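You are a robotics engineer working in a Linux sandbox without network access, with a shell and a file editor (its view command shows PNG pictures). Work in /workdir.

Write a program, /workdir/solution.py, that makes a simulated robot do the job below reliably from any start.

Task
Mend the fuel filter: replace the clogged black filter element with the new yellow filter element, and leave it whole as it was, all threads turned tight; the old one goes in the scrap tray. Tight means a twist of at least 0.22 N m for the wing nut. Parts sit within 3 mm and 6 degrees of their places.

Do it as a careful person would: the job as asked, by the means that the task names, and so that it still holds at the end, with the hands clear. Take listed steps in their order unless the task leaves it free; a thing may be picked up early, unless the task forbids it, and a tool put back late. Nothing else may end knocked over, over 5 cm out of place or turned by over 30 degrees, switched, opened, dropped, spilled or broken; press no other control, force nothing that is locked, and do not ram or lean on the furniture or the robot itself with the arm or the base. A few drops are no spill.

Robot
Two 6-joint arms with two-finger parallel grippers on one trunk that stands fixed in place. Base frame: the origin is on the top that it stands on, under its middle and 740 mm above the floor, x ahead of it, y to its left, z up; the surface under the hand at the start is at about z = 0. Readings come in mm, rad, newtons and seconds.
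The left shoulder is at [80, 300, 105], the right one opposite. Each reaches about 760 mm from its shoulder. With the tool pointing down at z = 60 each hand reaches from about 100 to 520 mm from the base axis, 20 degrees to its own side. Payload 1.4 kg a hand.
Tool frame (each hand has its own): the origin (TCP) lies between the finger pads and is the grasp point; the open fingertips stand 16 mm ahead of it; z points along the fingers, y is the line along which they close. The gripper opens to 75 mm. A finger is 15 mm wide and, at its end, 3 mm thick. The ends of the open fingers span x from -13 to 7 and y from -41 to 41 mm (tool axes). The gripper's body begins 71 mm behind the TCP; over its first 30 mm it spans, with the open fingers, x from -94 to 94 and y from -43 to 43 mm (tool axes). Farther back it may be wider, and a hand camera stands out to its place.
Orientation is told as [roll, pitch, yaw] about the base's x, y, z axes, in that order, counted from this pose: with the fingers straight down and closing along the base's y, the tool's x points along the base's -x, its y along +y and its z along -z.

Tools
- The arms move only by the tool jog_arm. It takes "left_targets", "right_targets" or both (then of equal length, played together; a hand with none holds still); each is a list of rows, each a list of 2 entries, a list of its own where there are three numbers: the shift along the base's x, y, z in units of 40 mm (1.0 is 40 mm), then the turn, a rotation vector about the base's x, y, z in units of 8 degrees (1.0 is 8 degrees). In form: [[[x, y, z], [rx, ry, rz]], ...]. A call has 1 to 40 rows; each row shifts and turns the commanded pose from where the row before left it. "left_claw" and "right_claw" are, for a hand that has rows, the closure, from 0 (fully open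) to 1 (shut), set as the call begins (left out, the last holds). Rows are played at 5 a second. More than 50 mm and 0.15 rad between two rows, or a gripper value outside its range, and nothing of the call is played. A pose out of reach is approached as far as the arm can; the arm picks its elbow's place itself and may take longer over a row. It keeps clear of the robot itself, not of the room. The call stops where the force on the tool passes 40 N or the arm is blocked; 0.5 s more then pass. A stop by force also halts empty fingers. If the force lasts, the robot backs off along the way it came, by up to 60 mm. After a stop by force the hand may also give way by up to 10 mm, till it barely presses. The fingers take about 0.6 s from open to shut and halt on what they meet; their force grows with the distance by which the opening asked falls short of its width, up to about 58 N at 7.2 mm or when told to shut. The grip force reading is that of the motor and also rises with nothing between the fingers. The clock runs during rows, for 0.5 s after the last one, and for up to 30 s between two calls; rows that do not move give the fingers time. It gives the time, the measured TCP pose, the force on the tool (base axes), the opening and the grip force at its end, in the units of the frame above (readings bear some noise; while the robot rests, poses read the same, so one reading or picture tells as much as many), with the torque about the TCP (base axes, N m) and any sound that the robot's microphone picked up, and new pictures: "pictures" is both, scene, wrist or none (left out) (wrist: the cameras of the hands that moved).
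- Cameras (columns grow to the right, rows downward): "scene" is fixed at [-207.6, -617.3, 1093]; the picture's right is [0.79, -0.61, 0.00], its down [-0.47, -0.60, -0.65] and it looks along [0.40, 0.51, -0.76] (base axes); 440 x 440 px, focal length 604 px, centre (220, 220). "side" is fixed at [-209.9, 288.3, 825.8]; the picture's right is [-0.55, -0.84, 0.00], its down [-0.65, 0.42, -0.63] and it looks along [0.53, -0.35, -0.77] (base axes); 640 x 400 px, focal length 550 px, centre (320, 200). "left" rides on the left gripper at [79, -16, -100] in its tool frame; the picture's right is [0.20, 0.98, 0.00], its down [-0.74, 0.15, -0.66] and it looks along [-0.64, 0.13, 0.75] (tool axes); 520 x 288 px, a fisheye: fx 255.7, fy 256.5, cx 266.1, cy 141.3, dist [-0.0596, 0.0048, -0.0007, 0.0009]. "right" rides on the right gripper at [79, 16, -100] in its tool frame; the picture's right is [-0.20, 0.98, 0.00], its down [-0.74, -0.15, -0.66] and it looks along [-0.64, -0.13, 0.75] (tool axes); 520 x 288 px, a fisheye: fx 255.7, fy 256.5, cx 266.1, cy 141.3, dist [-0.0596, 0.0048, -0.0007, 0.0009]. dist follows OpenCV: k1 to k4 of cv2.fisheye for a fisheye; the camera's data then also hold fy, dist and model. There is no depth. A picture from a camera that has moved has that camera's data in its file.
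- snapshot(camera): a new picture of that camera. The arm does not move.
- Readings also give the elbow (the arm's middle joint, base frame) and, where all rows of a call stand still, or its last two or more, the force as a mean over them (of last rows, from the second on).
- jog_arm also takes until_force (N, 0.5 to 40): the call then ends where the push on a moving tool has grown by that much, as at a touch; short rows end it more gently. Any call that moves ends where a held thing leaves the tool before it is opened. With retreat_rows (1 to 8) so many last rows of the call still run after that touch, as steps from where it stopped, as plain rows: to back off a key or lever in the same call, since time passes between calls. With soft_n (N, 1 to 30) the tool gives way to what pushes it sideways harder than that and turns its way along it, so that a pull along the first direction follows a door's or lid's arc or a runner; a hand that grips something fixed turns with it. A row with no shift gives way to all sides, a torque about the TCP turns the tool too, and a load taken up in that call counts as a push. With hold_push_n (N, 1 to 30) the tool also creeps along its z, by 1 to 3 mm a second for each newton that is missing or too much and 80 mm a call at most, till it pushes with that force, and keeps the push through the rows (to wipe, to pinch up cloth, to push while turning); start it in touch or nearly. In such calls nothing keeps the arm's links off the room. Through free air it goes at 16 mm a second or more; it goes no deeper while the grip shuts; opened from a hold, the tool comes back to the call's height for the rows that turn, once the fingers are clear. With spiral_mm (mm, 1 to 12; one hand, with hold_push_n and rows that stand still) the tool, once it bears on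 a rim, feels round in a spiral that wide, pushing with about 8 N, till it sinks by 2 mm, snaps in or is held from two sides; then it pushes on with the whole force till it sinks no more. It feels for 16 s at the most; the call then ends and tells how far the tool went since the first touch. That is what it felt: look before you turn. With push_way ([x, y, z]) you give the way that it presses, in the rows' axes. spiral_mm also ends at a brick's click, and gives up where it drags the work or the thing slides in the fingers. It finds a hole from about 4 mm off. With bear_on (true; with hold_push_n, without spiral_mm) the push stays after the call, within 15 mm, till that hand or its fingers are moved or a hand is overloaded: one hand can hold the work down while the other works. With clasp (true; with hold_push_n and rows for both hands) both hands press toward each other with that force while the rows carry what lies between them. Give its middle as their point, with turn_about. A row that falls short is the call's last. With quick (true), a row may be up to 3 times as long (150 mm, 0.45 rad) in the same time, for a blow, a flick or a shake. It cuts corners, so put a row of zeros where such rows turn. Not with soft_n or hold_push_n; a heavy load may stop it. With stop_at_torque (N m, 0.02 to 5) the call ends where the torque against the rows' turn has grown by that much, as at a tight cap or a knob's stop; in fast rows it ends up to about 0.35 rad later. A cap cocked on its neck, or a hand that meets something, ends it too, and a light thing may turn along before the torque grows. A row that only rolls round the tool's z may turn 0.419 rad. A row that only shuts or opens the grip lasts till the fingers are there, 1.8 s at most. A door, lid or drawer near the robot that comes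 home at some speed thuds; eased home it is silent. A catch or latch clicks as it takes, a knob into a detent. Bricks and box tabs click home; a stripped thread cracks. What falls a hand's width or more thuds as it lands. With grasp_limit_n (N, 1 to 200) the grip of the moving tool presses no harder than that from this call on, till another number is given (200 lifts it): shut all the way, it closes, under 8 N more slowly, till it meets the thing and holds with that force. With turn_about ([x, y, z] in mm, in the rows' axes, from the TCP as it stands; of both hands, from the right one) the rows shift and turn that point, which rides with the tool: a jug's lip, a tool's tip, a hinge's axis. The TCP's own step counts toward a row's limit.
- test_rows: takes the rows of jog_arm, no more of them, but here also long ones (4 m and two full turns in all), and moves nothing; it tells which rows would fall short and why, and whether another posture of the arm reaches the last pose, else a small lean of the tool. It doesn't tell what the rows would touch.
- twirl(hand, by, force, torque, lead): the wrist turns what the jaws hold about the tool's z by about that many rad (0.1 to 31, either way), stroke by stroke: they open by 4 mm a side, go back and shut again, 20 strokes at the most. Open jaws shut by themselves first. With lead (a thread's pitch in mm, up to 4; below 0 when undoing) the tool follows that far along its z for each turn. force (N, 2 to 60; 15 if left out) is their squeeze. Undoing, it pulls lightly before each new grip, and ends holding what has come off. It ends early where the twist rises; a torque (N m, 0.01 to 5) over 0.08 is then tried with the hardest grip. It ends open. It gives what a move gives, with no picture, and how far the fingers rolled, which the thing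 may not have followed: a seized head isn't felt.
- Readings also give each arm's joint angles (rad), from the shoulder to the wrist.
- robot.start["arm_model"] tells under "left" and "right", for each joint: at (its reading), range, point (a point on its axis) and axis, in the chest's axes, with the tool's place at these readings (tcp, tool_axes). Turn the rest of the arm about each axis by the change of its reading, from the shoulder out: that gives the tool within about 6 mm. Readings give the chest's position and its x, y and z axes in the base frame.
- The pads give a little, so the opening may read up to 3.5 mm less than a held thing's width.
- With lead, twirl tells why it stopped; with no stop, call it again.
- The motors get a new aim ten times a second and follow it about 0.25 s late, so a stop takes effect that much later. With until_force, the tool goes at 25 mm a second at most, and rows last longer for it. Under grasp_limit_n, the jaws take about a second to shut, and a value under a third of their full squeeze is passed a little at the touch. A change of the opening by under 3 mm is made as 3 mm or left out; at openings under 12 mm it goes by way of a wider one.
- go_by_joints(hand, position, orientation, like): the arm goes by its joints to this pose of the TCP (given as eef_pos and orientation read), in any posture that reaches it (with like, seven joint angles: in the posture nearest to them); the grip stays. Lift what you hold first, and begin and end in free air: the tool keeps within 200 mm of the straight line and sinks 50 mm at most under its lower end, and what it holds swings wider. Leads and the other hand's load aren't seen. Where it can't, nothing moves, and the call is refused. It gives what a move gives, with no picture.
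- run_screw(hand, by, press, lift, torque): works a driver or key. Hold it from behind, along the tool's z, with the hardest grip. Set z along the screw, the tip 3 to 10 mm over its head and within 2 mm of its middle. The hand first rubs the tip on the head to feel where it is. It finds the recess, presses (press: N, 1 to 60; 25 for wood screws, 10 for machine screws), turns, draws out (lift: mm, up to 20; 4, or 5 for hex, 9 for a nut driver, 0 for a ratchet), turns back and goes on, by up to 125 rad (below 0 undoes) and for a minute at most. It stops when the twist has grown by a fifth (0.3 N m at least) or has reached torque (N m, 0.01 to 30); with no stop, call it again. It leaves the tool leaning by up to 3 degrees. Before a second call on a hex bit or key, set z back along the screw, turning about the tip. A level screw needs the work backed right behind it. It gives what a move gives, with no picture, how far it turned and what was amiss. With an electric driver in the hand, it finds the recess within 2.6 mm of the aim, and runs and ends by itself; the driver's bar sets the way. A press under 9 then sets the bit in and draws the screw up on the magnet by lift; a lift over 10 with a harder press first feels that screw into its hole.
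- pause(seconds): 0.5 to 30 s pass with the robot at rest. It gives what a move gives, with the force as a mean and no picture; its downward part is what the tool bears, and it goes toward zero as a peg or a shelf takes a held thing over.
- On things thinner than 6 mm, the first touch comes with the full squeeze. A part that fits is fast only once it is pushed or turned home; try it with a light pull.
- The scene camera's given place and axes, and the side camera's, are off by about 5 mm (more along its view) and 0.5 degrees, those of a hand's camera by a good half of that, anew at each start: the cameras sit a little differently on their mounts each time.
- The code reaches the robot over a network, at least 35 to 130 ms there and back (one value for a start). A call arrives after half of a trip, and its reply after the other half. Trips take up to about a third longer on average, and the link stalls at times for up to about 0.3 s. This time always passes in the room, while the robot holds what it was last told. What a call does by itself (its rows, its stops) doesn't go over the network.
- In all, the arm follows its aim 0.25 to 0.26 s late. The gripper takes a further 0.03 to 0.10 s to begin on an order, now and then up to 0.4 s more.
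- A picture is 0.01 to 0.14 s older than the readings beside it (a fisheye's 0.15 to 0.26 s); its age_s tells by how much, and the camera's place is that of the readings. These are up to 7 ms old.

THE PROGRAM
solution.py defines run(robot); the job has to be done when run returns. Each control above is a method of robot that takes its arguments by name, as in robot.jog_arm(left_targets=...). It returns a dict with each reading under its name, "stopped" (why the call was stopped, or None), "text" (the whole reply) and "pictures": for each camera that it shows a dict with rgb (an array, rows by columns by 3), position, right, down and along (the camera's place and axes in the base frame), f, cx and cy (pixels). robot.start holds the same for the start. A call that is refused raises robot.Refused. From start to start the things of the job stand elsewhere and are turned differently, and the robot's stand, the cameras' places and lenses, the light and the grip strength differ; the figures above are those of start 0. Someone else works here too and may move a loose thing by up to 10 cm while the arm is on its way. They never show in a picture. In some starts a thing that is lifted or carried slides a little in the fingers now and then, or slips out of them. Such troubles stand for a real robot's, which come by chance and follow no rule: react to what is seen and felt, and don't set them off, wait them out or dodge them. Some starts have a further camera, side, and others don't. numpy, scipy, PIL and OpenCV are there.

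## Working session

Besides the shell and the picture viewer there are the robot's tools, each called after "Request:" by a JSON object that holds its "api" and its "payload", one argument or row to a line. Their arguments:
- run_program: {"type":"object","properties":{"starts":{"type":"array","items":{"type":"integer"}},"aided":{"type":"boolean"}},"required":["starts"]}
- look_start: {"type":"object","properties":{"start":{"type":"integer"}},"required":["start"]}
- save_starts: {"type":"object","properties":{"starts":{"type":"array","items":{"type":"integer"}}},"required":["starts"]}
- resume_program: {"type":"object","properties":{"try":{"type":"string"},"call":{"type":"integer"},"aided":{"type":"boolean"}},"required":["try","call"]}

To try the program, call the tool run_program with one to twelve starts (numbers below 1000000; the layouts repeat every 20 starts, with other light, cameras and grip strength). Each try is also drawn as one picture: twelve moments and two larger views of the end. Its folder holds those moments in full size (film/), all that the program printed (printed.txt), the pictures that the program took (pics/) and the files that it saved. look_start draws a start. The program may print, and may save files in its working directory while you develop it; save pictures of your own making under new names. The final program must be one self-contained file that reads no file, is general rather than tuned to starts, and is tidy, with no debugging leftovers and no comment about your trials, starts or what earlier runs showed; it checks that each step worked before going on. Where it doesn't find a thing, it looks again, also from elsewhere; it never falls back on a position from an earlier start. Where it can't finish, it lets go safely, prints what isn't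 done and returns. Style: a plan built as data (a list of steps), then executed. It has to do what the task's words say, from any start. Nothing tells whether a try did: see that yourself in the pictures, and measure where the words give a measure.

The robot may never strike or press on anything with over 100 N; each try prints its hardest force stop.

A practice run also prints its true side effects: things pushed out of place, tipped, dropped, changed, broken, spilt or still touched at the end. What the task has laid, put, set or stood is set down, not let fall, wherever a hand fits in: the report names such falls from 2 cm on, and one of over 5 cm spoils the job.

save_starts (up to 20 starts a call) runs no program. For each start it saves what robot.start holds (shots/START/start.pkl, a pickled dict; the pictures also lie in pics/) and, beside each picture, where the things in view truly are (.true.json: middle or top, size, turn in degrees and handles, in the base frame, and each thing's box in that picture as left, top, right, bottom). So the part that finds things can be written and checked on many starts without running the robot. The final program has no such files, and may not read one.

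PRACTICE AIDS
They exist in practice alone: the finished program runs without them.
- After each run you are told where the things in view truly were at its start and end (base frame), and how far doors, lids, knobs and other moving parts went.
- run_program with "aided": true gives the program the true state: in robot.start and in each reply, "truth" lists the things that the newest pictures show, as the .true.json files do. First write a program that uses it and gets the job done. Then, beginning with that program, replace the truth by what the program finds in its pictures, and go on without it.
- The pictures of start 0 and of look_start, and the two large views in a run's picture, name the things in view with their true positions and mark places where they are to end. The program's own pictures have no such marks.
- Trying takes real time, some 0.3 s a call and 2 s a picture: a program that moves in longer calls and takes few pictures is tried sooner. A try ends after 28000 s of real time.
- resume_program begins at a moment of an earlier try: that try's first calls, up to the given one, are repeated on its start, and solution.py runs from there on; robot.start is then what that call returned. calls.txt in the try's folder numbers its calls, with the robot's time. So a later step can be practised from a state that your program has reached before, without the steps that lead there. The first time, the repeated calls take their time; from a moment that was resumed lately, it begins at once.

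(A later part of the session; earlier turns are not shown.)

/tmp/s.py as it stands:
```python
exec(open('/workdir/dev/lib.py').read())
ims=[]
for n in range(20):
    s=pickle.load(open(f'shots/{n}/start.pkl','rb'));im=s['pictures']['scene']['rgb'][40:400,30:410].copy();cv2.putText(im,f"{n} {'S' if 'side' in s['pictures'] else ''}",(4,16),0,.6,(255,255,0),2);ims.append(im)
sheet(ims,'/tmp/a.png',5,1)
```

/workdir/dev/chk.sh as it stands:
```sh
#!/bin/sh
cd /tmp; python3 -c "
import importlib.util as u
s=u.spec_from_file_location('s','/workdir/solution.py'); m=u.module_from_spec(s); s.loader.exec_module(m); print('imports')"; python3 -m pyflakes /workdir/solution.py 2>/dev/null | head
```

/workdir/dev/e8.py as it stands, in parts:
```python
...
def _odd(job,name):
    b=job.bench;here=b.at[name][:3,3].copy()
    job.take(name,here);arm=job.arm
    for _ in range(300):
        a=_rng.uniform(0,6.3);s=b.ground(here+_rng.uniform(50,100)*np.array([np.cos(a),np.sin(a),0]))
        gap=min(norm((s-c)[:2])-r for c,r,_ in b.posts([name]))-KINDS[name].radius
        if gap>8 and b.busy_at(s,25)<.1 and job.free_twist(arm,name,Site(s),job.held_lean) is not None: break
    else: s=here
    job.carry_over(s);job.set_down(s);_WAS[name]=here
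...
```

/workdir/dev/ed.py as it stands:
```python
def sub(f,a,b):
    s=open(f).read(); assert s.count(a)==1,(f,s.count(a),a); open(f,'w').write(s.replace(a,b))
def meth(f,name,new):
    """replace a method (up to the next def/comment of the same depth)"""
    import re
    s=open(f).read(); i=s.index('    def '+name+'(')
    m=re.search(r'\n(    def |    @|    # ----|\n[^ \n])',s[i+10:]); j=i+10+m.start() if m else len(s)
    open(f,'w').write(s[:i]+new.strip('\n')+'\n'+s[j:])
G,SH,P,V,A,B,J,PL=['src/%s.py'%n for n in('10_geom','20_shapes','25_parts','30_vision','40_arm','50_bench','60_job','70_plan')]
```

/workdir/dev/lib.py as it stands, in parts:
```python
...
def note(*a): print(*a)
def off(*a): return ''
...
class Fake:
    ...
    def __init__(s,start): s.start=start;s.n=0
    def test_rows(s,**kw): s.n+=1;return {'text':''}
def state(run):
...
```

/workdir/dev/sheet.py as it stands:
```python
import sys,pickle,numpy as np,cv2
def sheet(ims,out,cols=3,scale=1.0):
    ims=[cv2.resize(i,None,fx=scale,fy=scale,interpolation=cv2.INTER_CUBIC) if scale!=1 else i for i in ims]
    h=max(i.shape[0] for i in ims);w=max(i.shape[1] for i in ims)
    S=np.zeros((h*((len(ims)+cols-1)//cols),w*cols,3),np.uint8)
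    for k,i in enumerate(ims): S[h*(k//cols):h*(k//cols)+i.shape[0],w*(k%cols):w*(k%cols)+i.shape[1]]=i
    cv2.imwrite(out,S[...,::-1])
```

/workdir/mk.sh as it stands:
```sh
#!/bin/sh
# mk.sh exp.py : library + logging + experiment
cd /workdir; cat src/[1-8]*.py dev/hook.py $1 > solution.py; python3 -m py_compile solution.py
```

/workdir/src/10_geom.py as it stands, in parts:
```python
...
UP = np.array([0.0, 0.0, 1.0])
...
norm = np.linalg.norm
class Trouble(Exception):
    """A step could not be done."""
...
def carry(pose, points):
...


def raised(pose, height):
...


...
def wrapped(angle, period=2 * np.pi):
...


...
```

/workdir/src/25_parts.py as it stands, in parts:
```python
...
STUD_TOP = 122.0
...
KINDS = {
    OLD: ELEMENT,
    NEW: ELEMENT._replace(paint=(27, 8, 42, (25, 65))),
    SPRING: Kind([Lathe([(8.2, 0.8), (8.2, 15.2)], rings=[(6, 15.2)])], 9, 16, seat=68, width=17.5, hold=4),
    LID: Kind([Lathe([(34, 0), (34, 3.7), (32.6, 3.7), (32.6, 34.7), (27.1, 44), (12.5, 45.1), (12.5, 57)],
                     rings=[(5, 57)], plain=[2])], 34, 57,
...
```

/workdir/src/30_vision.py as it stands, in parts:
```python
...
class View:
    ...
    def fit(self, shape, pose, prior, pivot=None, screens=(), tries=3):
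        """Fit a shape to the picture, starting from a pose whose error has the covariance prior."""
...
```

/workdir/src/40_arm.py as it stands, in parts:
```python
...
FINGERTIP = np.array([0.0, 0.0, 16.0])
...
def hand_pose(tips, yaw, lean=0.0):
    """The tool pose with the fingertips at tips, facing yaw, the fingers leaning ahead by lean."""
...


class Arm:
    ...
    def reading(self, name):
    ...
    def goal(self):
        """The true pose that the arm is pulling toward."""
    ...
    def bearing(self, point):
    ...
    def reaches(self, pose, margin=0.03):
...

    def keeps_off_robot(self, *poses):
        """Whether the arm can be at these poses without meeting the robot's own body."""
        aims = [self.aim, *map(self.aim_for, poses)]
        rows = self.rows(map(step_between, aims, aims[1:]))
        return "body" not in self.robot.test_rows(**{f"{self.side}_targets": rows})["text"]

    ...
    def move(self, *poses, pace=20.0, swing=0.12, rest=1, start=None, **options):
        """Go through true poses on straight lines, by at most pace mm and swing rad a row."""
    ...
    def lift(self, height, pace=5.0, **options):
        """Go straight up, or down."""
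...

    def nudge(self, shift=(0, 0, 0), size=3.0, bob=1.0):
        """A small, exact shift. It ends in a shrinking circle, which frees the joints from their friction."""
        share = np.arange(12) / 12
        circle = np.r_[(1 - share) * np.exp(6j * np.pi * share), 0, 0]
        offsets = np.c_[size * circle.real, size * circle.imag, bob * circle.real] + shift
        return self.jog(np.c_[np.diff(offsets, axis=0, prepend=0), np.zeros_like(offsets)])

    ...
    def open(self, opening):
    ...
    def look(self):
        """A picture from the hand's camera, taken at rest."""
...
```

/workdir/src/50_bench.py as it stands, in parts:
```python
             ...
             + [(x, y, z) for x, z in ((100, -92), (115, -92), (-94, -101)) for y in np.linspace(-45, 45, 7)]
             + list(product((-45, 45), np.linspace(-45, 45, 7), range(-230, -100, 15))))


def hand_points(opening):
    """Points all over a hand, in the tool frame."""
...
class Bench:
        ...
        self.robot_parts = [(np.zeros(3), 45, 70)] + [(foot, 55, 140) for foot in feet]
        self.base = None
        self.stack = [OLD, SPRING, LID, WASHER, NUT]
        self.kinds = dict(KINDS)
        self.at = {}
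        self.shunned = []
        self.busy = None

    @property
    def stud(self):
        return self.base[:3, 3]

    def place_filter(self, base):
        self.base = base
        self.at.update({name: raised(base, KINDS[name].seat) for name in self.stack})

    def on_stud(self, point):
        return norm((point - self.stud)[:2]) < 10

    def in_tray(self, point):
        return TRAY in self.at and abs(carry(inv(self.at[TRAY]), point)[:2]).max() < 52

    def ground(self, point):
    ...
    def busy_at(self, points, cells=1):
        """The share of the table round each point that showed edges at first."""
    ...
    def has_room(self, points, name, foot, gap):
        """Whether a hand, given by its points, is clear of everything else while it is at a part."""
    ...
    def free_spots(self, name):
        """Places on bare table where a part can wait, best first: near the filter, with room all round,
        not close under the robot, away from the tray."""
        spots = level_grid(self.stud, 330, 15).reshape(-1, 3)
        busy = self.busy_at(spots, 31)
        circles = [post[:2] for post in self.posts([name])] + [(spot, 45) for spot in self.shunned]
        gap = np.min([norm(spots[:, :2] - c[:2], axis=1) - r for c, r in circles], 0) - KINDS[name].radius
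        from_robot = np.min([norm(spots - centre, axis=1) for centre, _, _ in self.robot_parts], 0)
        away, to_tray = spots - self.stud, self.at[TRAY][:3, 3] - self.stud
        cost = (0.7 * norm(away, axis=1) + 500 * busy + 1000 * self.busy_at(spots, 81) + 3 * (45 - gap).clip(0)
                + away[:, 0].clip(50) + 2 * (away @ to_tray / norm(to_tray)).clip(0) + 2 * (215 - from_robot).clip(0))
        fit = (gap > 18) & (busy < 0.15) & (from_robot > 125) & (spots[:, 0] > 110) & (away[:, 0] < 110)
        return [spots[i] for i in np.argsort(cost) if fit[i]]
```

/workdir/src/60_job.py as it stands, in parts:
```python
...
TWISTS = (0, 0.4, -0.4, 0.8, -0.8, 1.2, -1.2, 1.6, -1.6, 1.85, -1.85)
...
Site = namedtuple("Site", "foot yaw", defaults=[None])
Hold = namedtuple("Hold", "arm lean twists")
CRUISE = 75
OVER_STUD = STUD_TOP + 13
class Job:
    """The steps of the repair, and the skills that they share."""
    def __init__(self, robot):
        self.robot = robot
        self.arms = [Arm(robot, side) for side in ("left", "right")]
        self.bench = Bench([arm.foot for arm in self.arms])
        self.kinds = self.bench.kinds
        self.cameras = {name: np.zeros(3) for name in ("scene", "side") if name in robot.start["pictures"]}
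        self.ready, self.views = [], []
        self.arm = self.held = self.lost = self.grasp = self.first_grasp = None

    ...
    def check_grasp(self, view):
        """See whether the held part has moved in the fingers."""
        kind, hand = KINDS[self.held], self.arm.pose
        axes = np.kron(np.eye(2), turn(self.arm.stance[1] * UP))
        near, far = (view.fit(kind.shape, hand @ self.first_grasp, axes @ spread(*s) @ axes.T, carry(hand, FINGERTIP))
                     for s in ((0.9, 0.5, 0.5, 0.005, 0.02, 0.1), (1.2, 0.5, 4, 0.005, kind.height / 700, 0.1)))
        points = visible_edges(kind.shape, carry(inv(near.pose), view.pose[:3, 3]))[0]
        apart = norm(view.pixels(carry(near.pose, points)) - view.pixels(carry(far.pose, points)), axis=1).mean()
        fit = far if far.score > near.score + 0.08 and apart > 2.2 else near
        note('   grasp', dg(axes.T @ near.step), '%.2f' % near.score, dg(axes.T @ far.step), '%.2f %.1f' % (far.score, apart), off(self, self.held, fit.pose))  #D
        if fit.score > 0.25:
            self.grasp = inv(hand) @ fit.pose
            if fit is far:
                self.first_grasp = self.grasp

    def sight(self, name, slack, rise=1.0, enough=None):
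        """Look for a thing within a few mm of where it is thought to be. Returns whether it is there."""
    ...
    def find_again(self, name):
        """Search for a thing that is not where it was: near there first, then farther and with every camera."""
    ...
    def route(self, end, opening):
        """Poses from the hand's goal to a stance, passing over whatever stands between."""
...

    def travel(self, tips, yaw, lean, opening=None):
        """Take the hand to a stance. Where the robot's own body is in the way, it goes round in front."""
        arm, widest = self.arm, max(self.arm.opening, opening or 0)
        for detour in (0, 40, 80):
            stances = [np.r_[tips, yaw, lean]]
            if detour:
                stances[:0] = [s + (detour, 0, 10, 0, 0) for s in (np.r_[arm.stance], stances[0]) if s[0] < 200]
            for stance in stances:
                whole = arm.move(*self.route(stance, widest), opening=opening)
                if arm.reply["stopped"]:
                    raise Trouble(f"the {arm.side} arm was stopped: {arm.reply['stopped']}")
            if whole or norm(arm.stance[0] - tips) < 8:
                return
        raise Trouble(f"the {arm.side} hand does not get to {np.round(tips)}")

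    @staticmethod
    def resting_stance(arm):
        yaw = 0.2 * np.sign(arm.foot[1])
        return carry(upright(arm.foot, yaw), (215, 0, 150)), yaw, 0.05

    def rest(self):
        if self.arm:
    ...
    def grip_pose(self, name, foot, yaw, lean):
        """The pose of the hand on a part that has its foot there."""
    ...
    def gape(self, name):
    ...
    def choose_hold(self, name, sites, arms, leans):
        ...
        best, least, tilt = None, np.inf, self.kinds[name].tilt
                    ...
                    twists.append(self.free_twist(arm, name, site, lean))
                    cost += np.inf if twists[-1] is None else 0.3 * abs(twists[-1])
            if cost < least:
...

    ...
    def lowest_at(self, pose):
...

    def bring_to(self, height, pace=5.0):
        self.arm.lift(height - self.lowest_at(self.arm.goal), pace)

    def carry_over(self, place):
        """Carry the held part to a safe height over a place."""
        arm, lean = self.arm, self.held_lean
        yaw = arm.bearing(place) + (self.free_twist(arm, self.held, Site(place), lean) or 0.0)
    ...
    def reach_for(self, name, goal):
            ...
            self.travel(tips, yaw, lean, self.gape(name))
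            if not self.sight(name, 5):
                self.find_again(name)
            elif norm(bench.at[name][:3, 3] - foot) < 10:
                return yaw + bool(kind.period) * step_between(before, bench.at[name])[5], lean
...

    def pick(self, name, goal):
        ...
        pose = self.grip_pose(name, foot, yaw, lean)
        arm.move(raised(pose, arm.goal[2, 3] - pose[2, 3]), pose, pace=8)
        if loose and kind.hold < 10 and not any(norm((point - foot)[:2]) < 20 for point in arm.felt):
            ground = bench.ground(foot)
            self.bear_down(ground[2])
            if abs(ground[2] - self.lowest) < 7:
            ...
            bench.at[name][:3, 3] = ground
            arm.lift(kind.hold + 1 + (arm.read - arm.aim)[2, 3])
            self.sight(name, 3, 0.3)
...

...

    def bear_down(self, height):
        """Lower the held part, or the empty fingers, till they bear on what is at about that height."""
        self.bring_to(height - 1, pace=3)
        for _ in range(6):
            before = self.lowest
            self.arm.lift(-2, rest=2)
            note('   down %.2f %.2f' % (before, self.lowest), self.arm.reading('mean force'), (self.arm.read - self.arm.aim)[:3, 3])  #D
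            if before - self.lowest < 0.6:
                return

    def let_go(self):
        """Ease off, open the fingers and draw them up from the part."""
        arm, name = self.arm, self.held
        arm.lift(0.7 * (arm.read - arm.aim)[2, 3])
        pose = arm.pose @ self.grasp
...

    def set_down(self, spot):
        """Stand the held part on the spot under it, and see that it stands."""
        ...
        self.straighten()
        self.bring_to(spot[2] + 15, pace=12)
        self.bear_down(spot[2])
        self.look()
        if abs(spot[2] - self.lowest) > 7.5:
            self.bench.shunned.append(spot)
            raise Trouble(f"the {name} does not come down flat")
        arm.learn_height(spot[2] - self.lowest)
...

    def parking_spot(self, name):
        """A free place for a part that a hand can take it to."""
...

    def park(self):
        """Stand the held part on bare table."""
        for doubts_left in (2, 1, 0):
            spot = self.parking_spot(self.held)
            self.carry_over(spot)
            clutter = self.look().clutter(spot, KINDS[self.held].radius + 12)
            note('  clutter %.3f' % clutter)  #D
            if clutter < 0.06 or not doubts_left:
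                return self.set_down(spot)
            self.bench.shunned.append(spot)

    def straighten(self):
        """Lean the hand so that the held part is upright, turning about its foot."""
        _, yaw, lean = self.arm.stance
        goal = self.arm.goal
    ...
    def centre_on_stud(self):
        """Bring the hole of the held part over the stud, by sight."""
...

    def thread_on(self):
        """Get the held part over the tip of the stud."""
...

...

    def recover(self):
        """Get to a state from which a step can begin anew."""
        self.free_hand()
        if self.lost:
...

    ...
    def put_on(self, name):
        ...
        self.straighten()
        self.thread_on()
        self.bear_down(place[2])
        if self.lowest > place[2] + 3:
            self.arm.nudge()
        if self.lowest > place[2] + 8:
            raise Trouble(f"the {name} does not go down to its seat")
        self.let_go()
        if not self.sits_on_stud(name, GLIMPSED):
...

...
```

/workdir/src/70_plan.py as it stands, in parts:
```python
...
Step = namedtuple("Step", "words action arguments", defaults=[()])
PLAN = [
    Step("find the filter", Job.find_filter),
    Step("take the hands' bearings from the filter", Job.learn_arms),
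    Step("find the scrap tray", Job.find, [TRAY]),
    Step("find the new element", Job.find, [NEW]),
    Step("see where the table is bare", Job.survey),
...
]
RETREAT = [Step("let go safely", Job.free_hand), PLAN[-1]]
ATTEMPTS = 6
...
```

```bash
cd /workdir && cp -r src src_v3 && cat > /tmp/e.py <<'E'
exec(open('dev/ed.py').read())
sub(B,'+ 3 * (45 - gap).clip(0)','+ 5 * (45 - gap).clip(0)')
sub(B,'''list(product((-45, 45), np.linspace(-45, 45, 7), range(-230, -100, 15))))
''','''list(product((-45, 45), np.linspace(-45, 45, 7), range(-230, -100, 15))))
LINE_OF_SIGHT = np.linspace(FINGERTIP, (79, 0, -100), 20)
''')
meth(A,'keeps_off_robot','''
    def comes_down_to(self, tips, yaw, lean, height):
        """Whether the hand can come down to a stance from that far above, clear of the trunk and the other arm."""
        way = np.linspace(np.r_[self.stance], np.r_[tips + height * UP, yaw, lean], 4)[1:]
        poses = [*filter(self.reaches, (hand_pose(w[:3], *w[3:]) for w in way)), hand_pose(tips, yaw, lean)]
        aims = [self.aim, *map(self.aim_for, poses)]
        rows = self.rows(map(step_between, aims, aims[1:]))
        answer = self.robot.test_rows(**{f"{self.side}_targets": rows})
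        short_rows = answer.get(f"{self.side} hand would fall short", "").split("(")[0]
        return not any(str(row) in short_rows for row in (len(rows) - 1, len(rows)))
''')
sub(A,'''    def nudge(self''','''    def lower(self, depth, pace=5.0):
        """Go straight down in short stages, so that the soft arm is never wound up against anything.
        Returns whether it got there; where the hand is held up, it eases off."""
        at_first, stages = self.lag, int(depth / 9) + 1
        for _ in range(stages):
            if not self.lift(-depth / stages, pace):
                return False
            if self.lag - at_first > 7:
                note('   HELD UP %.1f %.1f' % (at_first, self.lag), self.pose[:3, 3])  #D
                self.lift(self.lag - at_first - 4)
                return False
        note('   lowered %.0f %.1f %.1f' % (depth, at_first, self.lag - at_first))  #D
        return True

    def nudge(self''')
sub(A,'''    @property
    def stance(self):''','''    @property
    def lag(self):
        """How far the hand is above where it is pulled toward."""
        return self.read[2, 3] - self.aim[2, 3]

    @property
    def stance(self):''')
sub(J,'arm.lift(kind.hold + 1 + (arm.read - arm.aim)[2, 3])','arm.lift(kind.hold + 1 + arm.lag)')
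sub(J,'arm.lift(0.7 * (arm.read - arm.aim)[2, 3])','arm.lift(0.7 * arm.lag)')
meth(J,'bring_to','''
    def bring_to(self, height, pace=5.0):
        """Bring the held part, or the empty fingertips, to a height. Returns whether the way was free."""
        rise = height - self.lowest_at(self.arm.goal)
        return self.arm.lift(rise, pace) if rise > 0 else self.arm.lower(-rise, pace)
''')
sub(J,'''        arm.move(raised(pose, arm.goal[2, 3] - pose[2, 3]), pose, pace=8)
''','''        depth = max(arm.goal[2, 3] - pose[2, 3], 0)
        if not (arm.move(raised(pose, depth), pace=8) and arm.lower(depth) and arm.move(pose)):
            raise Trouble(f"the hand does not get down to the {name}")
''')
meth(J,'travel','''
    def travel(self, tips, yaw, lean, opening=None):
        """Take the hand to a stance. Where the robot's own body is in the way, it goes round in front."""
        arm, widest = self.arm, max(self.arm.opening, opening or 0)
        self.heading_for = Stance(arm, tips, yaw)
        for detour in (0, 40, 80):
            stances = [np.r_[tips, yaw, lean]]
            if detour:
                stances[:0] = [s + (detour, 0, 10, 0, 0) for s in (np.r_[arm.stance], stances[0]) if s[0] < 200]
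            for stance in stances:
                *way, end = self.route(stance, widest)
                depth = np.clip(CRUISE - self.lowest_at(end), 0, way[-1][2, 3] - end[2, 3])
                whole = arm.move(*way, raised(end, depth), opening=opening)
                if arm.reply["stopped"]:
                    raise Trouble(f"the {arm.side} arm was stopped: {arm.reply['stopped']}")
            if whole or norm(arm.stance[0] - tips - depth * UP) < 8:
                if depth < 1 or arm.lower(depth, pace=9):
                    return
                break
        raise Trouble(f"the {arm.side} hand does not get to {np.round(tips)}")
''')
sub(J,'''Hold = namedtuple''','''Stance = namedtuple("Stance", "arm tips yaw")
Hold = namedtuple''')
sub(J,'''        self.ready, self.views = [], []
        self.arm = self.held''','''        self.ready, self.views, self.mishaps = [], [], []
        self.arm = self.heading_for = self.held''')
meth(J,'free_twist','''
    def awkwardness(self, arm, foot, twist):
        """What speaks against a twist of the hand at a place: its size, and that it has gone wrong there."""
        yaw = arm.bearing(foot) + twist
        return abs(twist) + 3 * sum(bad.arm is arm and norm((bad.tips - foot)[:2]) < 40
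                                    and abs(wrapped(bad.yaw - yaw)) < 0.3 for bad in self.mishaps)

    def free_twist(self, arm, name, site, lean):
        """The best twist of the hand with which it can see and take or leave a part at a site, or None.
        While the part is not yet in the hand, there has to be room to spare."""
        bench, foot, period = self.bench, site.foot, self.kinds[name].period
        gap, margin = (4.5, 0.0) if self.held else (7, 0.05)
        rise = (OVER_STUD if bench.on_stud(foot) else CRUISE + 5) - foot[2]
        cramped = any(norm((foot - centre)[:2]) < 200 + 100 * abs(lean) for centre, _, _ in bench.robot_parts)
        twists = TWISTS
        if period and site.yaw is not None:
            twists = wrapped(site.yaw + np.pi * (lean < 0) + np.arange(0, 6, period) - arm.bearing(foot))
        for twist in sorted(twists, key=lambda t: self.awkwardness(arm, foot, t)):
            yaw = arm.bearing(foot) + twist
            pose = self.grip_pose(name, foot, yaw, lean)
            points = carry(pose, [*hand_points(self.gape(name)), *LINE_OF_SIGHT])
            if not bench.has_room(points, name, foot, gap) or (not self.held and points[:, 2].min() < foot[2] + 1):
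                continue
            if arm.reaches(pose, margin) and arm.reaches(raised(pose, rise), margin):
                if not cramped or arm.comes_down_to(carry(pose, FINGERTIP) - (gap, 0, gap), yaw, lean, rise):
                    return twist
        return None
''')
sub(J,'0.3 * abs(twists[-1])','0.3 * self.awkwardness(arm, site.foot, twists[-1])')
sub(J,'''            if not self.sight(name, 5):
                self.find_again(name)''','''            if not self.sight(name, 5):
                self.mishaps.append(self.heading_for)
                self.find_again(name)''')
sub(J,'''        """Get to a state from which a step can begin anew."""
''','''        """Get to a state from which a step can begin anew, by another way if there is one."""
        if self.heading_for and not self.bench.on_stud(self.heading_for.tips):
            self.mishaps.append(self.heading_for)
''')
sub(J,'if fit.score > 0.25:\n            self.grasp','if fit.score > max(0.25, far.score - 0.1):\n            self.grasp')
meth(J,'park','''
    def park(self):
        """Stand the held part on bare table. A spot where that does not work is shunned from then on."""
        for doubts_left in (2, 1, 0):
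            spot = self.parking_spot(self.held)
            self.bench.shunned.append(spot)
            self.carry_over(spot)
            clutter = self.look().clutter(spot, KINDS[self.held].radius + 12)
            note('  clutter %.3f' % clutter)  #D
            if clutter < 0.06 or not doubts_left:
                self.set_down(spot)
                self.bench.shunned.pop()
                return
''')
sub(J,'''            self.bench.shunned.append(spot)
            raise Trouble(f"the {name} does not come down flat")''','''            raise Trouble(f"the {name} does not come down flat")''')
sub(J,'''        self.bring_to(spot[2] + 15, pace=12)
        self.bear_down(spot[2])
''','''        self.bear_down(spot[2])
''')
meth(J,'bear_down','''
    def bear_down(self, height):
        """Lower the held part, or the empty fingers, till they bear on what is at about that height."""
        for _ in range(6 if self.bring_to(height - 1, pace=3) else 0):
            before = self.lowest
            self.arm.lift(-2, rest=2)
            note('   down %.2f %.2f' % (before, self.lowest), self.arm.reading('mean force'), (self.arm.read - self.arm.aim)[:3, 3])  #D
            if before - self.lowest < 0.6:
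                return
''')
meth(J,'thread_on','''
    def thread_on(self, seat):
        """Get the held part over the tip of the stud, and a little way down toward its seat."""
        arm, entry = self.arm, STUD_TOP - KINDS[self.held].bore
        for _ in range(4):
            self.bring_to(entry + 5)
            self.centre_on_stud()
            self.bring_to(entry - 6, pace=2)
            note('  first %.2f' % (self.lowest - entry))  #D
            for size in (2.5, 4.5, 6.5):
                arm.nudge(size=size, bob=0)
                note('  enter %.2f' % (self.lowest - entry), size, arm.reading('contact_force'), (arm.read - arm.aim)[:3, 3])  #D
                if self.lowest < entry - 3 and self.bring_to(max(entry - 15, seat), pace=3):
                    return
        raise Trouble(f"the {self.held} does not go onto the stud")

    def slide_down(self, seat):
        """Lower the held part along the stud to its seat, with a wiggle wherever it catches."""
        for size in (3, 3, 5):
            self.bear_down(seat)
            if self.lowest < seat + 3:
                return
            self.arm.nudge(size=size)
            if self.lowest < seat + 8:
                return
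            self.arm.lift(max(self.arm.lag, 0))
        raise Trouble(f"the {self.held} does not go down to its seat")
''')
sub(J,'''        self.thread_on()
        self.bear_down(place[2])
        if self.lowest > place[2] + 3:
            self.arm.nudge()
        if self.lowest > place[2] + 8:
            raise Trouble(f"the {name} does not go down to its seat")
''','''        self.thread_on(place[2])
        self.slide_down(place[2])
''')
sub(J,'''    def recover(self):''','''    def give_up_part(self):
        """Where no place can be found for the held part, lay it on whatever is under it."""
        if self.held:
            self.bear_down(0)
            self.let_go()

    def recover(self):''')
sub(PL,'RETREAT = [Step("let go safely", Job.free_hand), PLAN[-1]]','RETREAT = [Step("set down what is held", Job.free_hand), Step("let go", Job.give_up_part), PLAN[-1]]')
E
python3 /tmp/e.py && dev/chk.sh; sed -i "s/def test_rows(s,\*\*kw): s.n+=1;return {'text':''}/def test_rows(s,**kw): s.n+=1;return {}/" dev/lib.py; timeout 500 python3 -u -W ignore dev/t16.py | cut -c1-170
```

```text
imports
022_start42 [238. -21.] 2 ['[283. 114.] l 0.10 0', '[223.  84.] l 0.10 0.8', '[238. 204.] l 0.25 0', '[343.  -6.] l 0.10 0']
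022_start43 [256.  51.] 2 ['[256. 201.] l 0.05 0', '[331. 171.] l 0.05 0', '[301. 291.] l 0.20 0', '[151. 126.] l 0.05 0']
022_start44 [255. -79.] 0 ['[240.  71.] l 0.20 0', '[315.  41.] l 0.15 0', '[330. 131.] l 0.30 0', '[360. -19.] l 0.15 0']
022_start45 [293.   8.] 0 ['[293. 158.] l 0.05 0', '[203. 113.] l 0.05 0', '[338. 248.] l 0.20 0', '[353. 128.] l 0.05 0']
022_start46 [266.  30.] 1 ['[266. 180.] l 0.05 0', '[281. 255.] l 0.05 0', '[266. 345.] l 0.10 0', '[221. 135.] l 0.05 0']
022_start47 [292. 126.] 0 ['[292. 276.] l 0.05 0', '[367. 246.] l 0.05 0', '[337. 366.] l 0.15 0', '[397.  51.] l 0.05 0.8']
022_start48 [275.  32.] 6 ['[320. 167.] l 0.10 0', '[170. 122.] l 0.10 0', '[320. 272.] l 0.25 0', '[170.  47.] l 0.10 0']
022_start49 [266.  27.] 0 ['[266. 177.] l 0.05 0', '[341. 147.] l 0.05 0', '[311. 267.] l 0.20 0', '[191. 132.] l 0.05 0']
022_start50 [221.  26.] 10 ['[266. 221.] l 0.10 0', '[206. 161.] l 0.10 0', '[266. 326.] l 0.25 0', '[326.  41.] l 0.10 0']
022_start51 [294. -61.] 2 ['[339.  74.] l 0.20 0', '[249.  74.] r 0.10 0', '[ 159. -121.] r 0.25 0', '[189. 104.] r 0.10 0']
022_start52 [285. -79.] 3 ['[240.  71.] r 0.05 0', '[ 180. -109.] r 0.05 0.4', '[315. 146.] l 0.35 0', '[180. 116.] r 0.10 0']
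022_start53 [251. -37.] 2 ['[251. 113.] l 0.10 0', '[326.  83.] l 0.10 0', '[296. 203.] l 0.25 0', '[191. 158.] l 0.10 0']
025_start54 [250. -86.] 0 ['[295.  49.] r 0.05 -0.4', '[355. -11.] r 0.05 0.8', '[340. 139.] l 0.35 0', '[355. -86.] r 0.05 0']
025_start55 [254. -16.] 2 ['[254. 134.] l 0.10 0', '[179. 119.] l 0.10 0', '[299. 224.] l 0.25 0', '[314. 104.] l 0.10 0']
025_start56 [224.  31.] 2 ['[239. 181.] l 0.05 0', '[269. 256.] l 0.05 0', '[269. 346.] l 0.20 0', '[284. 136.] l 0.05 0']
025_start57 [247. -22.] 2 ['[172.  98.] r 0.05 0', '[277.  83.] l 0.10 0', '[292. 248.] l 0.20 0', '[322. 128.] l 0.10 0']
025_start58 [267.  11.] 0 ['[342. 131.] l 0.05 0', '[177. 116.] l 0.05 0', '[327. 236.] l 0.20 0', '[372.  26.] l 0.05 0']
025_start59 [244.  52.] 0 ['[259. 202.] l 0.05 0', '[274. 277.] l 0.05 0', '[274. 367.] l 0.15 0', '[319. 157.] l 0.05 0']
```

```bash
cd /workdir && cat > /tmp/e.py <<'E'
exec(open('dev/ed.py').read())
sub(B,'''        fit = (gap > 18) & (busy < 0.15) & (from_robot > 125) & (spots[:, 0] > 110) & (away[:, 0] < 110)
''','''        open_beyond = (away[:, 0] < 20) | (self.busy_at(spots + (55, 0, 0), 41) < 0.06)
        fit = (gap > 18) & (busy < 0.15) & (from_robot > 125) & (spots[:, 0] > 110) & (away[:, 0] < 110) & open_beyond
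''')
E
python3 /tmp/e.py;  timeout 500 python3 -u -W ignore dev/t16.py | cut -c1-170 | sed "s/[]['.]//g" ; ./mk.sh dev/e8.py
```

```text
022_start42 238 -21 6 283 114 l 010 0, 223  84 l 010 08, 238 204 l 025 0, 133  54 l 010 0
022_start43 256  51 2 256 201 l 005 0, 331 171 l 005 0, 301 291 l 020 0, 151 126 l 005 0
022_start44 255 -79 0 240  71 l 020 0, 315  41 l 015 0, 330 131 l 030 0, 360 -19 l 015 0
022_start45 293   8 0 293 158 l 005 0, 203 113 l 005 0, 338 248 l 020 0, 353 128 l 005 0
022_start46 266  30 1 266 180 l 005 0, 281 255 l 005 0, 266 345 l 010 0, 221 135 l 005 0
022_start47 292 126 0 292 276 l 005 0, 367 246 l 005 0, 337 366 l 015 0, 322 231 l 005 0
022_start48 275  32 6 320 167 l 010 0, 170 122 l 010 0, 320 272 l 025 0, 170  47 l 010 0
022_start49 266  27 0 266 177 l 005 0, 341 147 l 005 0, 311 267 l 020 0, 191 132 l 005 0
022_start50 221  26 17 266 221 l 010 0, 206 161 l 010 0, 266 326 l 025 0, 146 131 l 010 0
022_start51 294 -61 2 339  74 l 020 0, 249  74 r 010 0,  159 -121 r 025 0, 189 104 r 010 0
022_start52 285 -79 3 240  71 r 005 0,  180 -109 r 005 04, 315 146 l 035 0, 180 116 r 010 0
022_start53 251 -37 2 251 113 l 010 0, 326  83 l 010 0, 296 203 l 025 0, 191 158 l 010 0
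025_start54 250 -86 0 295  49 r 005 -04, 355 -11 r 005 08, 340 139 l 035 0, 355 -86 r 005 0
025_start55 254 -16 2 254 134 l 010 0, 179 119 l 010 0, 299 224 l 025 0, 299  89 l 010 0
025_start56 224  31 4 239 181 l 005 0, 254 271 l 005 0, 269 361 l 020 0, 269 136 l 005 0
025_start57 247 -22 2 172  98 r 005 0, 277  83 l 010 0, 292 248 l 020 0, 232  83 l 010 -04
025_start58 267  11 2 342 131 l 005 0, 177 116 l 005 0, 327 236 l 020 0, 162  56 l 005 0
025_start59 244  52 0 259 202 l 005 0, 274 277 l 005 0, 274 367 l 015 0, 319 157 l 005 0
```

View /tmp/s.png

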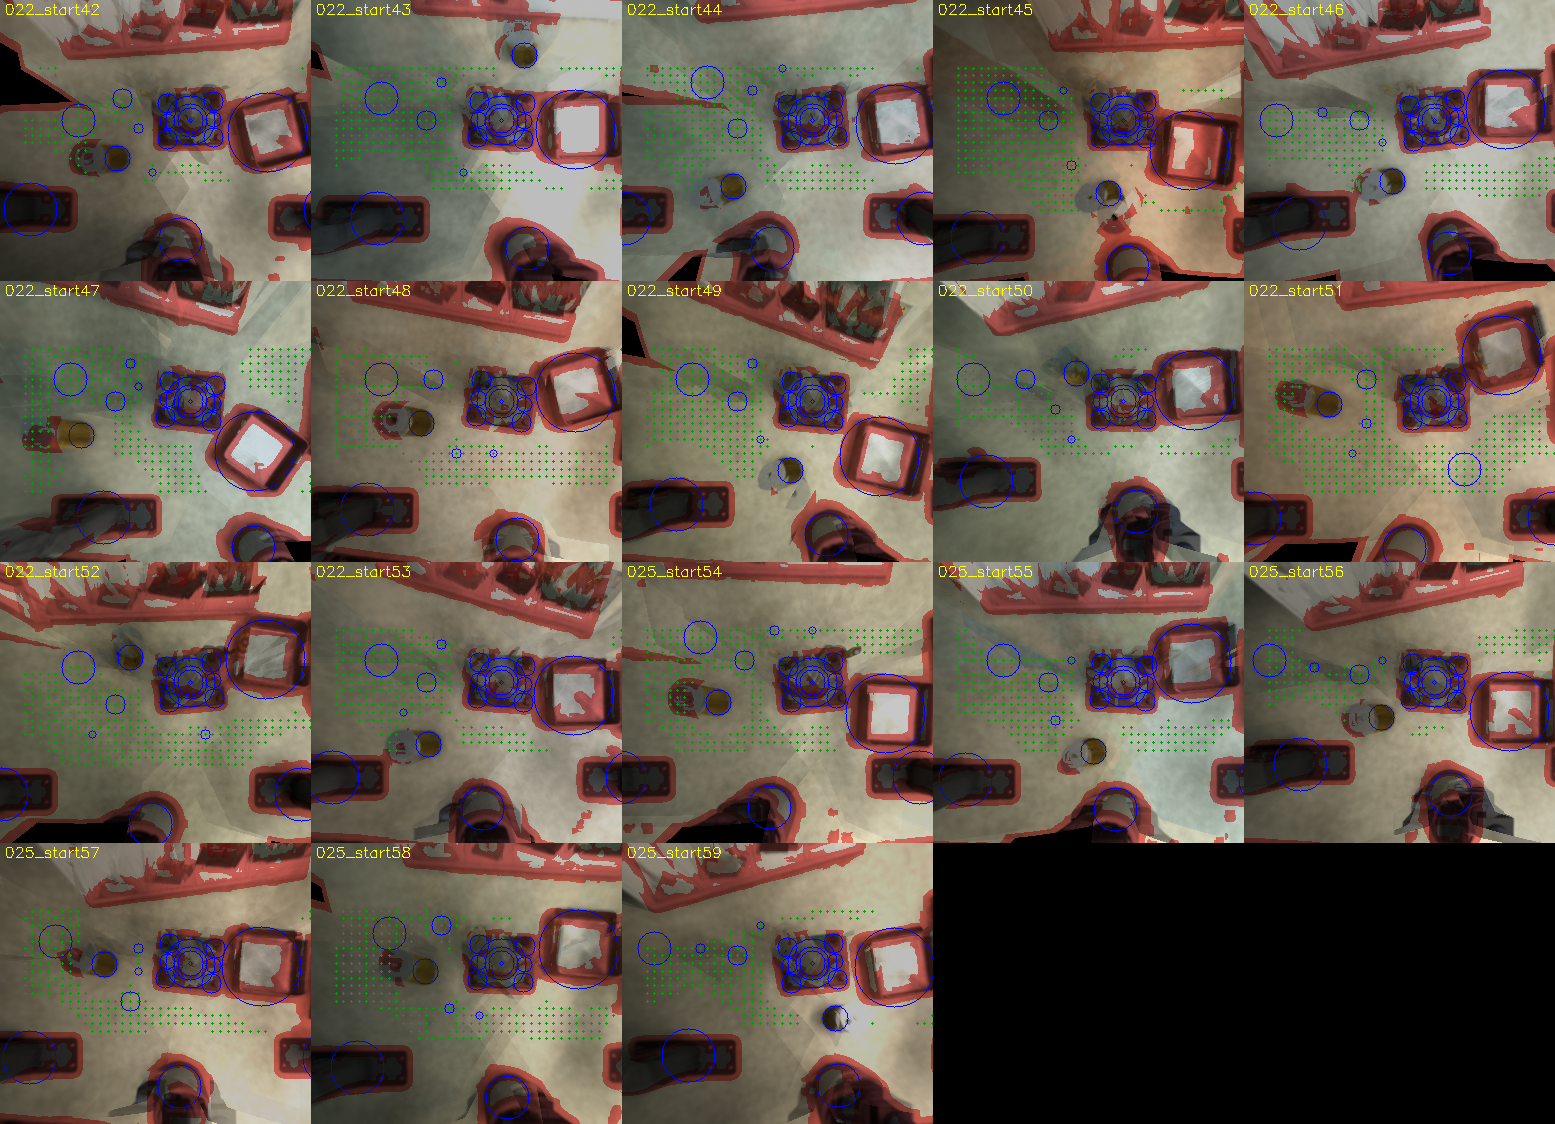

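```bash
cd /workdir && ./mk.sh
```

```text
(no output)
```

Request:
{"api": "run_program", "payload": {
  "starts": [54,56,57,59,60,61],
  "aided": true
}}

```text
start 54: the program ran to its end; ended at 1439 s after 676 calls; force stops 0; side effects: none; picture: runs/026_start54/film.png
truly, at the start (base frame, mm): yellow filter element middle [210.0, 104.0, 25.0], turned -9.0 degrees; filter lid middle [248.0, -84.0, 73.0], turned -85.0 degrees; nylon sealing washer middle [248.0, -84.0, 105.0], turned -85.0 degrees; wing nut middle [248.0, -84.0, 120.0], turned -85.0 degrees; scrap top [184.0, -230.0, 4.0], turned -94.0 degrees; pump barrel middle [347.0, -344.0, 36.0], turned -85.0 degrees; pump barrel middle [302.0, -348.0, 36.0], turned -85.0 degrees; delivery valve middle [351.0, -400.0, 23.0], turned -85.0 degrees; pump barrel middle [257.0, -351.0, 36.0], turned -85.0 degrees; delivery valve middle [306.0, -403.0, 23.0], turned -85.0 degrees; copper washer middle [355.0, -452.0, 21.0], turned -85.0 degrees; parts board middle [286.0, -427.0, 22.0], turned -85.0 degrees; delivery valve middle [262.0, -407.0, 23.0], turned -85.0 degrees; copper washer middle [311.0, -455.0, 21.0], turned -85.0 degrees; pump barrel middle [212.0, -355.0, 36.0], turned -85.0 degrees; valve spring middle [359.0, -501.0, 22.0], turned -85.0 degrees
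truly, at the end (base frame, mm): yellow filter element middle [249.0, -83.0, 43.0], turned -38.0 degrees; element spring middle [247.0, -84.0, 76.0], turned -85.0 degrees; filter lid middle [249.0, -84.0, 73.0], turned -86.0 degrees; nylon sealing washer middle [249.0, -84.0, 105.0], turned -62.0 degrees; wing nut middle [248.0, -84.0, 120.0], turned -132.0 degrees; clogged black filter element middle [182.0, -228.0, 29.0], turned -37.0 degrees; scrap top [184.0, -230.0, 4.0], turned -94.0 degrees; pump barrel middle [257.0, -351.0, 36.0], turned -85.0 degrees; pump barrel middle [302.0, -348.0, 36.0], turned -85.0 degrees; pump barrel middle [212.0, -355.0, 36.0], turned -85.0 degrees; pump barrel middle [347.0, -344.0, 36.0], turned -85.0 degrees; delivery valve middle [262.0, -407.0, 23.0], turned -85.0 degrees; delivery valve middle [306.0, -403.0, 23.0], turned -85.0 degrees; parts board middle [286.0, -427.0, 22.0], turned -85.0 degrees; delivery valve middle [217.0, -410.0, 23.0], turned -85.0 degrees; delivery valve middle [351.0, -400.0, 23.0], turned -85.0 degrees
Done: the filter has its new element, the wing nut is tight, the old element is in the scrap tray.

start 56: the program ran to its end; ended at 1248 s after 640 calls; force stops 0; side effects: none; picture: runs/026_start56/film.png
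truly, at the start (base frame, mm): yellow filter element middle [150.0, 137.0, 25.0], turned -51.0 degrees; filter lid middle [222.0, 33.0, 73.0], turned -93.0 degrees; nylon sealing washer middle [222.0, 33.0, 105.0], turned -93.0 degrees; wing nut middle [222.0, 33.0, 120.0], turned -93.0 degrees; scrap top [164.0, -117.0, 4.0], turned -90.0 degrees; pump barrel middle [287.0, -238.0, 36.0], turned -93.0 degrees; delivery valve middle [284.0, -294.0, 23.0], turned -93.0 degrees; copper washer middle [282.0, -346.0, 21.0], turned -93.0 degrees; valve spring middle [279.0, -395.0, 22.0], turned -93.0 degrees; pump barrel middle [242.0, -236.0, 36.0], turned -93.0 degrees; delivery valve middle [239.0, -292.0, 23.0], turned -93.0 degrees; copper washer middle [237.0, -343.0, 21.0], turned -93.0 degrees; parts board middle [216.0, -312.0, 22.0], turned -93.0 degrees; valve spring middle [234.0, -393.0, 22.0], turned -93.0 degrees; pump barrel middle [197.0, -233.0, 36.0], turned -93.0 degrees; delivery valve middle [194.0, -289.0, 23.0], turned -93.0 degrees
truly, at the end (base frame, mm): yellow filter element middle [222.0, 33.0, 43.0], turned -95.0 degrees; filter lid middle [221.0, 33.0, 73.0], turned -93.0 degrees; nylon sealing washer middle [221.0, 33.0, 105.0], turned -94.0 degrees; wing nut middle [222.0, 33.0, 120.0], turned -60.0 degrees; clogged black filter element middle [166.0, -115.0, 29.0], turned -110.0 degrees; scrap top [164.0, -117.0, 4.0], turned -90.0 degrees; copper washer middle [282.0, -346.0, 21.0], turned -93.0 degrees; copper washer middle [237.0, -343.0, 21.0], turned -93.0 degrees; valve spring middle [279.0, -395.0, 22.0], turned -93.0 degrees; delivery valve middle [284.0, -294.0, 23.0], turned -93.0 degrees; valve spring middle [234.0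, -393.0, 22.0], turned -93.0 degrees; delivery valve middle [239.0, -292.0, 23.0], turned -93.0 degrees; copper washer middle [192.0, -341.0, 21.0], turned -93.0 degrees; pump barrel middle [287.0, -238.0, 36.0], turned -93.0 degrees; pump barrel middle [242.0, -236.0, 36.0], turned -93.0 degrees; parts board middle [216.0, -312.0, 22.0], turned -93.0 degrees
Done: the filter has its new element, the wing nut is tight, the old element is in the scrap tray.

start 57: the program ran to its end; ended at 1342 s after 673 calls; force stops 0; side effects: none; picture: runs/026_start57/film.png
truly, at the start (base frame, mm): yellow filter element middle [241.0, 148.0, 25.0], turned -25.0 degrees; filter lid middle [243.0, -22.0, 73.0], turned -96.0 degrees; nylon sealing washer middle [243.0, -22.0, 105.0], turned -96.0 degrees; wing nut middle [243.0, -22.0, 120.0], turned -96.0 degrees; scrap top [240.0, -164.0, 4.0], turned -95.0 degrees; pump barrel middle [293.0, -295.0, 36.0], turned -96.0 degrees; delivery valve middle [287.0, -351.0, 23.0], turned -96.0 degrees; pump barrel middle [248.0, -291.0, 36.0], turned -96.0 degrees; copper washer middle [282.0, -403.0, 21.0], turned -96.0 degrees; delivery valve middle [242.0, -346.0, 23.0], turned -96.0 degrees; pump barrel middle [203.0, -286.0, 36.0], turned -96.0 degrees; copper washer middle [237.0, -398.0, 21.0], turned -96.0 degrees; parts board middle [217.0, -366.0, 22.0], turned -96.0 degrees; valve spring middle [276.0, -452.0, 22.0], turned -96.0 degrees; delivery valve middle [197.0, -342.0, 23.0], turned -96.0 degrees; scrap tray middle [240.0, -164.0, 15.0], turned -95.0 degrees
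truly, at the end (base frame, mm): yellow filter element middle [243.0, -21.0, 43.0], turned -45.0 degrees; element spring middle [243.0, -21.0, 76.0], turned -130.0 degrees; filter lid middle [243.0, -22.0, 73.0], turned -95.0 degrees; nylon sealing washer middle [243.0, -21.0, 105.0], turned -96.0 degrees; wing nut middle [243.0, -22.0, 120.0], turned -60.0 degrees; clogged black filter element middle [238.0, -161.0, 29.0], turned -115.0 degrees; scrap top [240.0, -164.0, 4.0], turned -95.0 degrees; pump barrel middle [293.0, -295.0, 36.0], turned -96.0 degrees; pump barrel middle [248.0, -291.0, 36.0], turned -96.0 degrees; delivery valve middle [287.0, -351.0, 23.0], turned -96.0 degrees; delivery valve middle [242.0, -346.0, 23.0], turned -96.0 degrees; pump barrel middle [203.0, -286.0, 36.0], turned -96.0 degrees; copper washer middle [282.0, -403.0, 21.0], turned -96.0 degrees; copper washer middle [237.0, -398.0, 21.0], turned -96.0 degrees; parts board middle [217.0, -366.0, 22.0], turned -96.0 degrees; delivery valve middle [197.0, -342.0, 23.0], turned -96.0 degrees
Trouble in 'put the new element on the stud': a part slipped out of the fingers
Done: the filter has its new element, the wing nut is tight, the old element is in the scrap tray.

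start 59: the program ran to its end; ended at 1380 s after 662 calls; force stops 0; side effects: none; picture: runs/026_start59/film.png
truly, at the start (base frame, mm): yellow filter element middle [136.0, 3.0, 25.0], turned -12.0 degrees; filter lid middle [246.0, 48.0, 73.0], turned -85.0 degrees; nylon sealing washer middle [246.0, 48.0, 105.0], turned -85.0 degrees; wing nut middle [246.0, 48.0, 120.0], turned -85.0 degrees; scrap top [237.0, -116.0, 4.0], turned -82.0 degrees; copper washer middle [359.0, -318.0, 21.0], turned -85.0 degrees; delivery valve middle [354.0, -266.0, 23.0], turned -85.0 degrees; valve spring middle [363.0, -368.0, 22.0], turned -85.0 degrees; pump barrel middle [348.0, -210.0, 36.0], turned -85.0 degrees; copper washer middle [314.0, -322.0, 21.0], turned -85.0 degrees; delivery valve middle [309.0, -271.0, 23.0], turned -85.0 degrees; valve spring middle [319.0, -372.0, 22.0], turned -85.0 degrees; pump barrel middle [303.0, -215.0, 36.0], turned -85.0 degrees; parts board middle [289.0, -295.0, 22.0], turned -85.0 degrees; copper washer middle [269.0, -327.0, 21.0], turned -85.0 degrees; delivery valve middle [264.0, -275.0, 23.0], turned -85.0 degrees
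truly, at the end (base frame, mm): yellow filter element middle [245.0, 47.0, 43.0], turned 10.0 degrees; filter lid middle [246.0, 47.0, 73.0], turned -80.0 degrees; nylon sealing washer middle [245.0, 48.0, 105.0], turned -90.0 degrees; wing nut middle [246.0, 48.0, 120.0], turned -54.0 degrees; clogged black filter element middle [234.0, -117.0, 29.0], turned -100.0 degrees; scrap top [237.0, -116.0, 4.0], turned -82.0 degrees; copper washer middle [269.0, -327.0, 21.0], turned -85.0 degrees; valve spring middle [274.0, -376.0, 22.0], turned -85.0 degrees; copper washer middle [224.0, -331.0, 21.0], turned -85.0 degrees; copper washer middle [314.0, -322.0, 21.0], turned -85.0 degrees; valve spring middle [229.0, -381.0, 22.0], turned -85.0 degrees; valve spring middle [319.0, -372.0, 22.0], turned -85.0 degrees; delivery valve middle [264.0, -275.0, 23.0], turned -85.0 degrees; delivery valve middle [219.0, -279.0, 23.0], turned -85.0 degrees; delivery valve middle [309.0, -271.0, 23.0], turned -85.0 degrees; parts board middle [289.0, -295.0, 22.0], turned -85.0 degrees
Done: the filter has its new element, the wing nut is tight, the old element is in the scrap tray.

start 60: the program ran to its end; ended at 1291 s after 648 calls; force stops 0; side effects: none; picture: runs/026_start60/film.png
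truly, at the start (base frame, mm): yellow filter element middle [287.0, 200.0, 25.0], turned -48.0 degrees; filter lid middle [248.0, 41.0, 73.0], turned -87.0 degrees; nylon sealing washer middle [248.0, 41.0, 105.0], turned -87.0 degrees; wing nut middle [248.0, 41.0, 120.0], turned -87.0 degrees; scrap top [290.0, -111.0, 4.0], turned -75.0 degrees; delivery valve middle [340.0, -279.0, 23.0], turned -87.0 degrees; copper washer middle [342.0, -330.0, 21.0], turned -87.0 degrees; pump barrel middle [337.0, -223.0, 36.0], turned -87.0 degrees; valve spring middle [344.0, -380.0, 22.0], turned -87.0 degrees; delivery valve middle [295.0, -281.0, 23.0], turned -87.0 degrees; copper washer middle [297.0, -333.0, 21.0], turned -87.0 degrees; pump barrel middle [292.0, -225.0, 36.0], turned -87.0 degrees; valve spring middle [300.0, -382.0, 22.0], turned -87.0 degrees; parts board middle [273.0, -304.0, 22.0], turned -87.0 degrees; delivery valve middle [250.0, -283.0, 23.0], turned -87.0 degrees; copper washer middle [252.0, -335.0, 21.0], turned -87.0 degrees
truly, at the end (base frame, mm): filter lid middle [247.0, 41.0, 73.0], turned -88.0 degrees; nylon sealing washer middle [247.0, 41.0, 105.0], turned -111.0 degrees; wing nut middle [248.0, 41.0, 120.0], turned -54.0 degrees; clogged black filter element middle [288.0, -112.0, 29.0], turned -109.0 degrees; scrap top [290.0, -111.0, 4.0], turned -75.0 degrees; copper washer middle [252.0, -335.0, 21.0], turned -87.0 degrees; copper washer middle [297.0, -333.0, 21.0], turned -87.0 degrees; valve spring middle [255.0, -385.0, 22.0], turned -87.0 degrees; valve spring middle [300.0, -382.0, 22.0], turned -87.0 degrees; copper washer middle [207.0, -337.0, 21.0], turned -87.0 degrees; delivery valve middle [250.0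, -283.0, 23.0], turned -87.0 degrees; valve spring middle [210.0, -387.0, 22.0], turned -87.0 degrees; delivery valve middle [295.0, -281.0, 23.0], turned -87.0 degrees; parts board middle [273.0, -304.0, 22.0], turned -87.0 degrees; copper washer middle [342.0, -330.0, 21.0], turned -87.0 degrees; delivery valve middle [205.0, -285.0, 23.0], turned -87.0 degrees
Done: the filter has its new element, the wing nut is tight, the old element is in the scrap tray.

start 61: the program ran to its end; ended at 1307 s after 646 calls; force stops 0; side effects: none; picture: runs/026_start61/film.png
truly, at the start (base frame, mm): yellow filter element middle [213.0, 137.0, 25.0], turned -176.0 degrees; filter lid middle [295.0, 26.0, 73.0], turned -93.0 degrees; nylon sealing washer middle [295.0, 26.0, 105.0], turned -93.0 degrees; wing nut middle [295.0, 26.0, 120.0], turned -93.0 degrees; scrap top [266.0, -121.0, 4.0], turned -83.0 degrees; pump barrel middle [360.0, -244.0, 36.0], turned -93.0 degrees; delivery valve middle [358.0, -300.0, 23.0], turned -93.0 degrees; copper washer middle [355.0, -352.0, 21.0], turned -93.0 degrees; pump barrel middle [315.0, -242.0, 36.0], turned -93.0 degrees; delivery valve middle [313.0, -298.0, 23.0], turned -93.0 degrees; copper washer middle [311.0, -350.0, 21.0], turned -93.0 degrees; valve spring middle [353.0, -402.0, 22.0], turned -93.0 degrees; parts board middle [289.0, -319.0, 22.0], turned -93.0 degrees; pump barrel middle [271.0, -240.0, 36.0], turned -93.0 degrees; delivery valve middle [268.0, -296.0, 23.0], turned -93.0 degrees; valve spring middle [308.0, -400.0, 22.0], turned -93.0 degrees
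truly, at the end (base frame, mm): yellow filter element middle [295.0, 25.0, 43.0], turned -179.0 degrees; filter lid middle [295.0, 26.0, 73.0], turned -87.0 degrees; nylon sealing washer middle [295.0, 26.0, 105.0], turned -91.0 degrees; wing nut middle [295.0, 26.0, 120.0], turned 129.0 degrees; clogged black filter element middle [264.0, -122.0, 29.0], turned -105.0 degrees; scrap top [266.0, -121.0, 4.0], turned -83.0 degrees; copper washer middle [266.0, -348.0, 21.0], turned -93.0 degrees; copper washer middle [311.0, -350.0, 21.0], turned -93.0 degrees; copper washer middle [221.0, -346.0, 21.0], turned -93.0 degrees; delivery valve middle [268.0, -296.0, 23.0], turned -93.0 degrees; valve spring middle [263.0, -398.0, 22.0], turned -93.0 degrees; delivery valve middle [313.0, -298.0, 23.0], turned -93.0 degrees; valve spring middle [308.0, -400.0, 22.0], turned -93.0 degrees; parts board middle [289.0, -319.0, 22.0], turned -93.0 degrees; delivery valve middle [223.0, -294.0, 23.0], turned -93.0 degrees; valve spring middle [218.0, -396.0, 22.0], turned -93.0 degrees
Done: the filter has its new element, the wing nut is tight, the old element is in the scrap tray.
```

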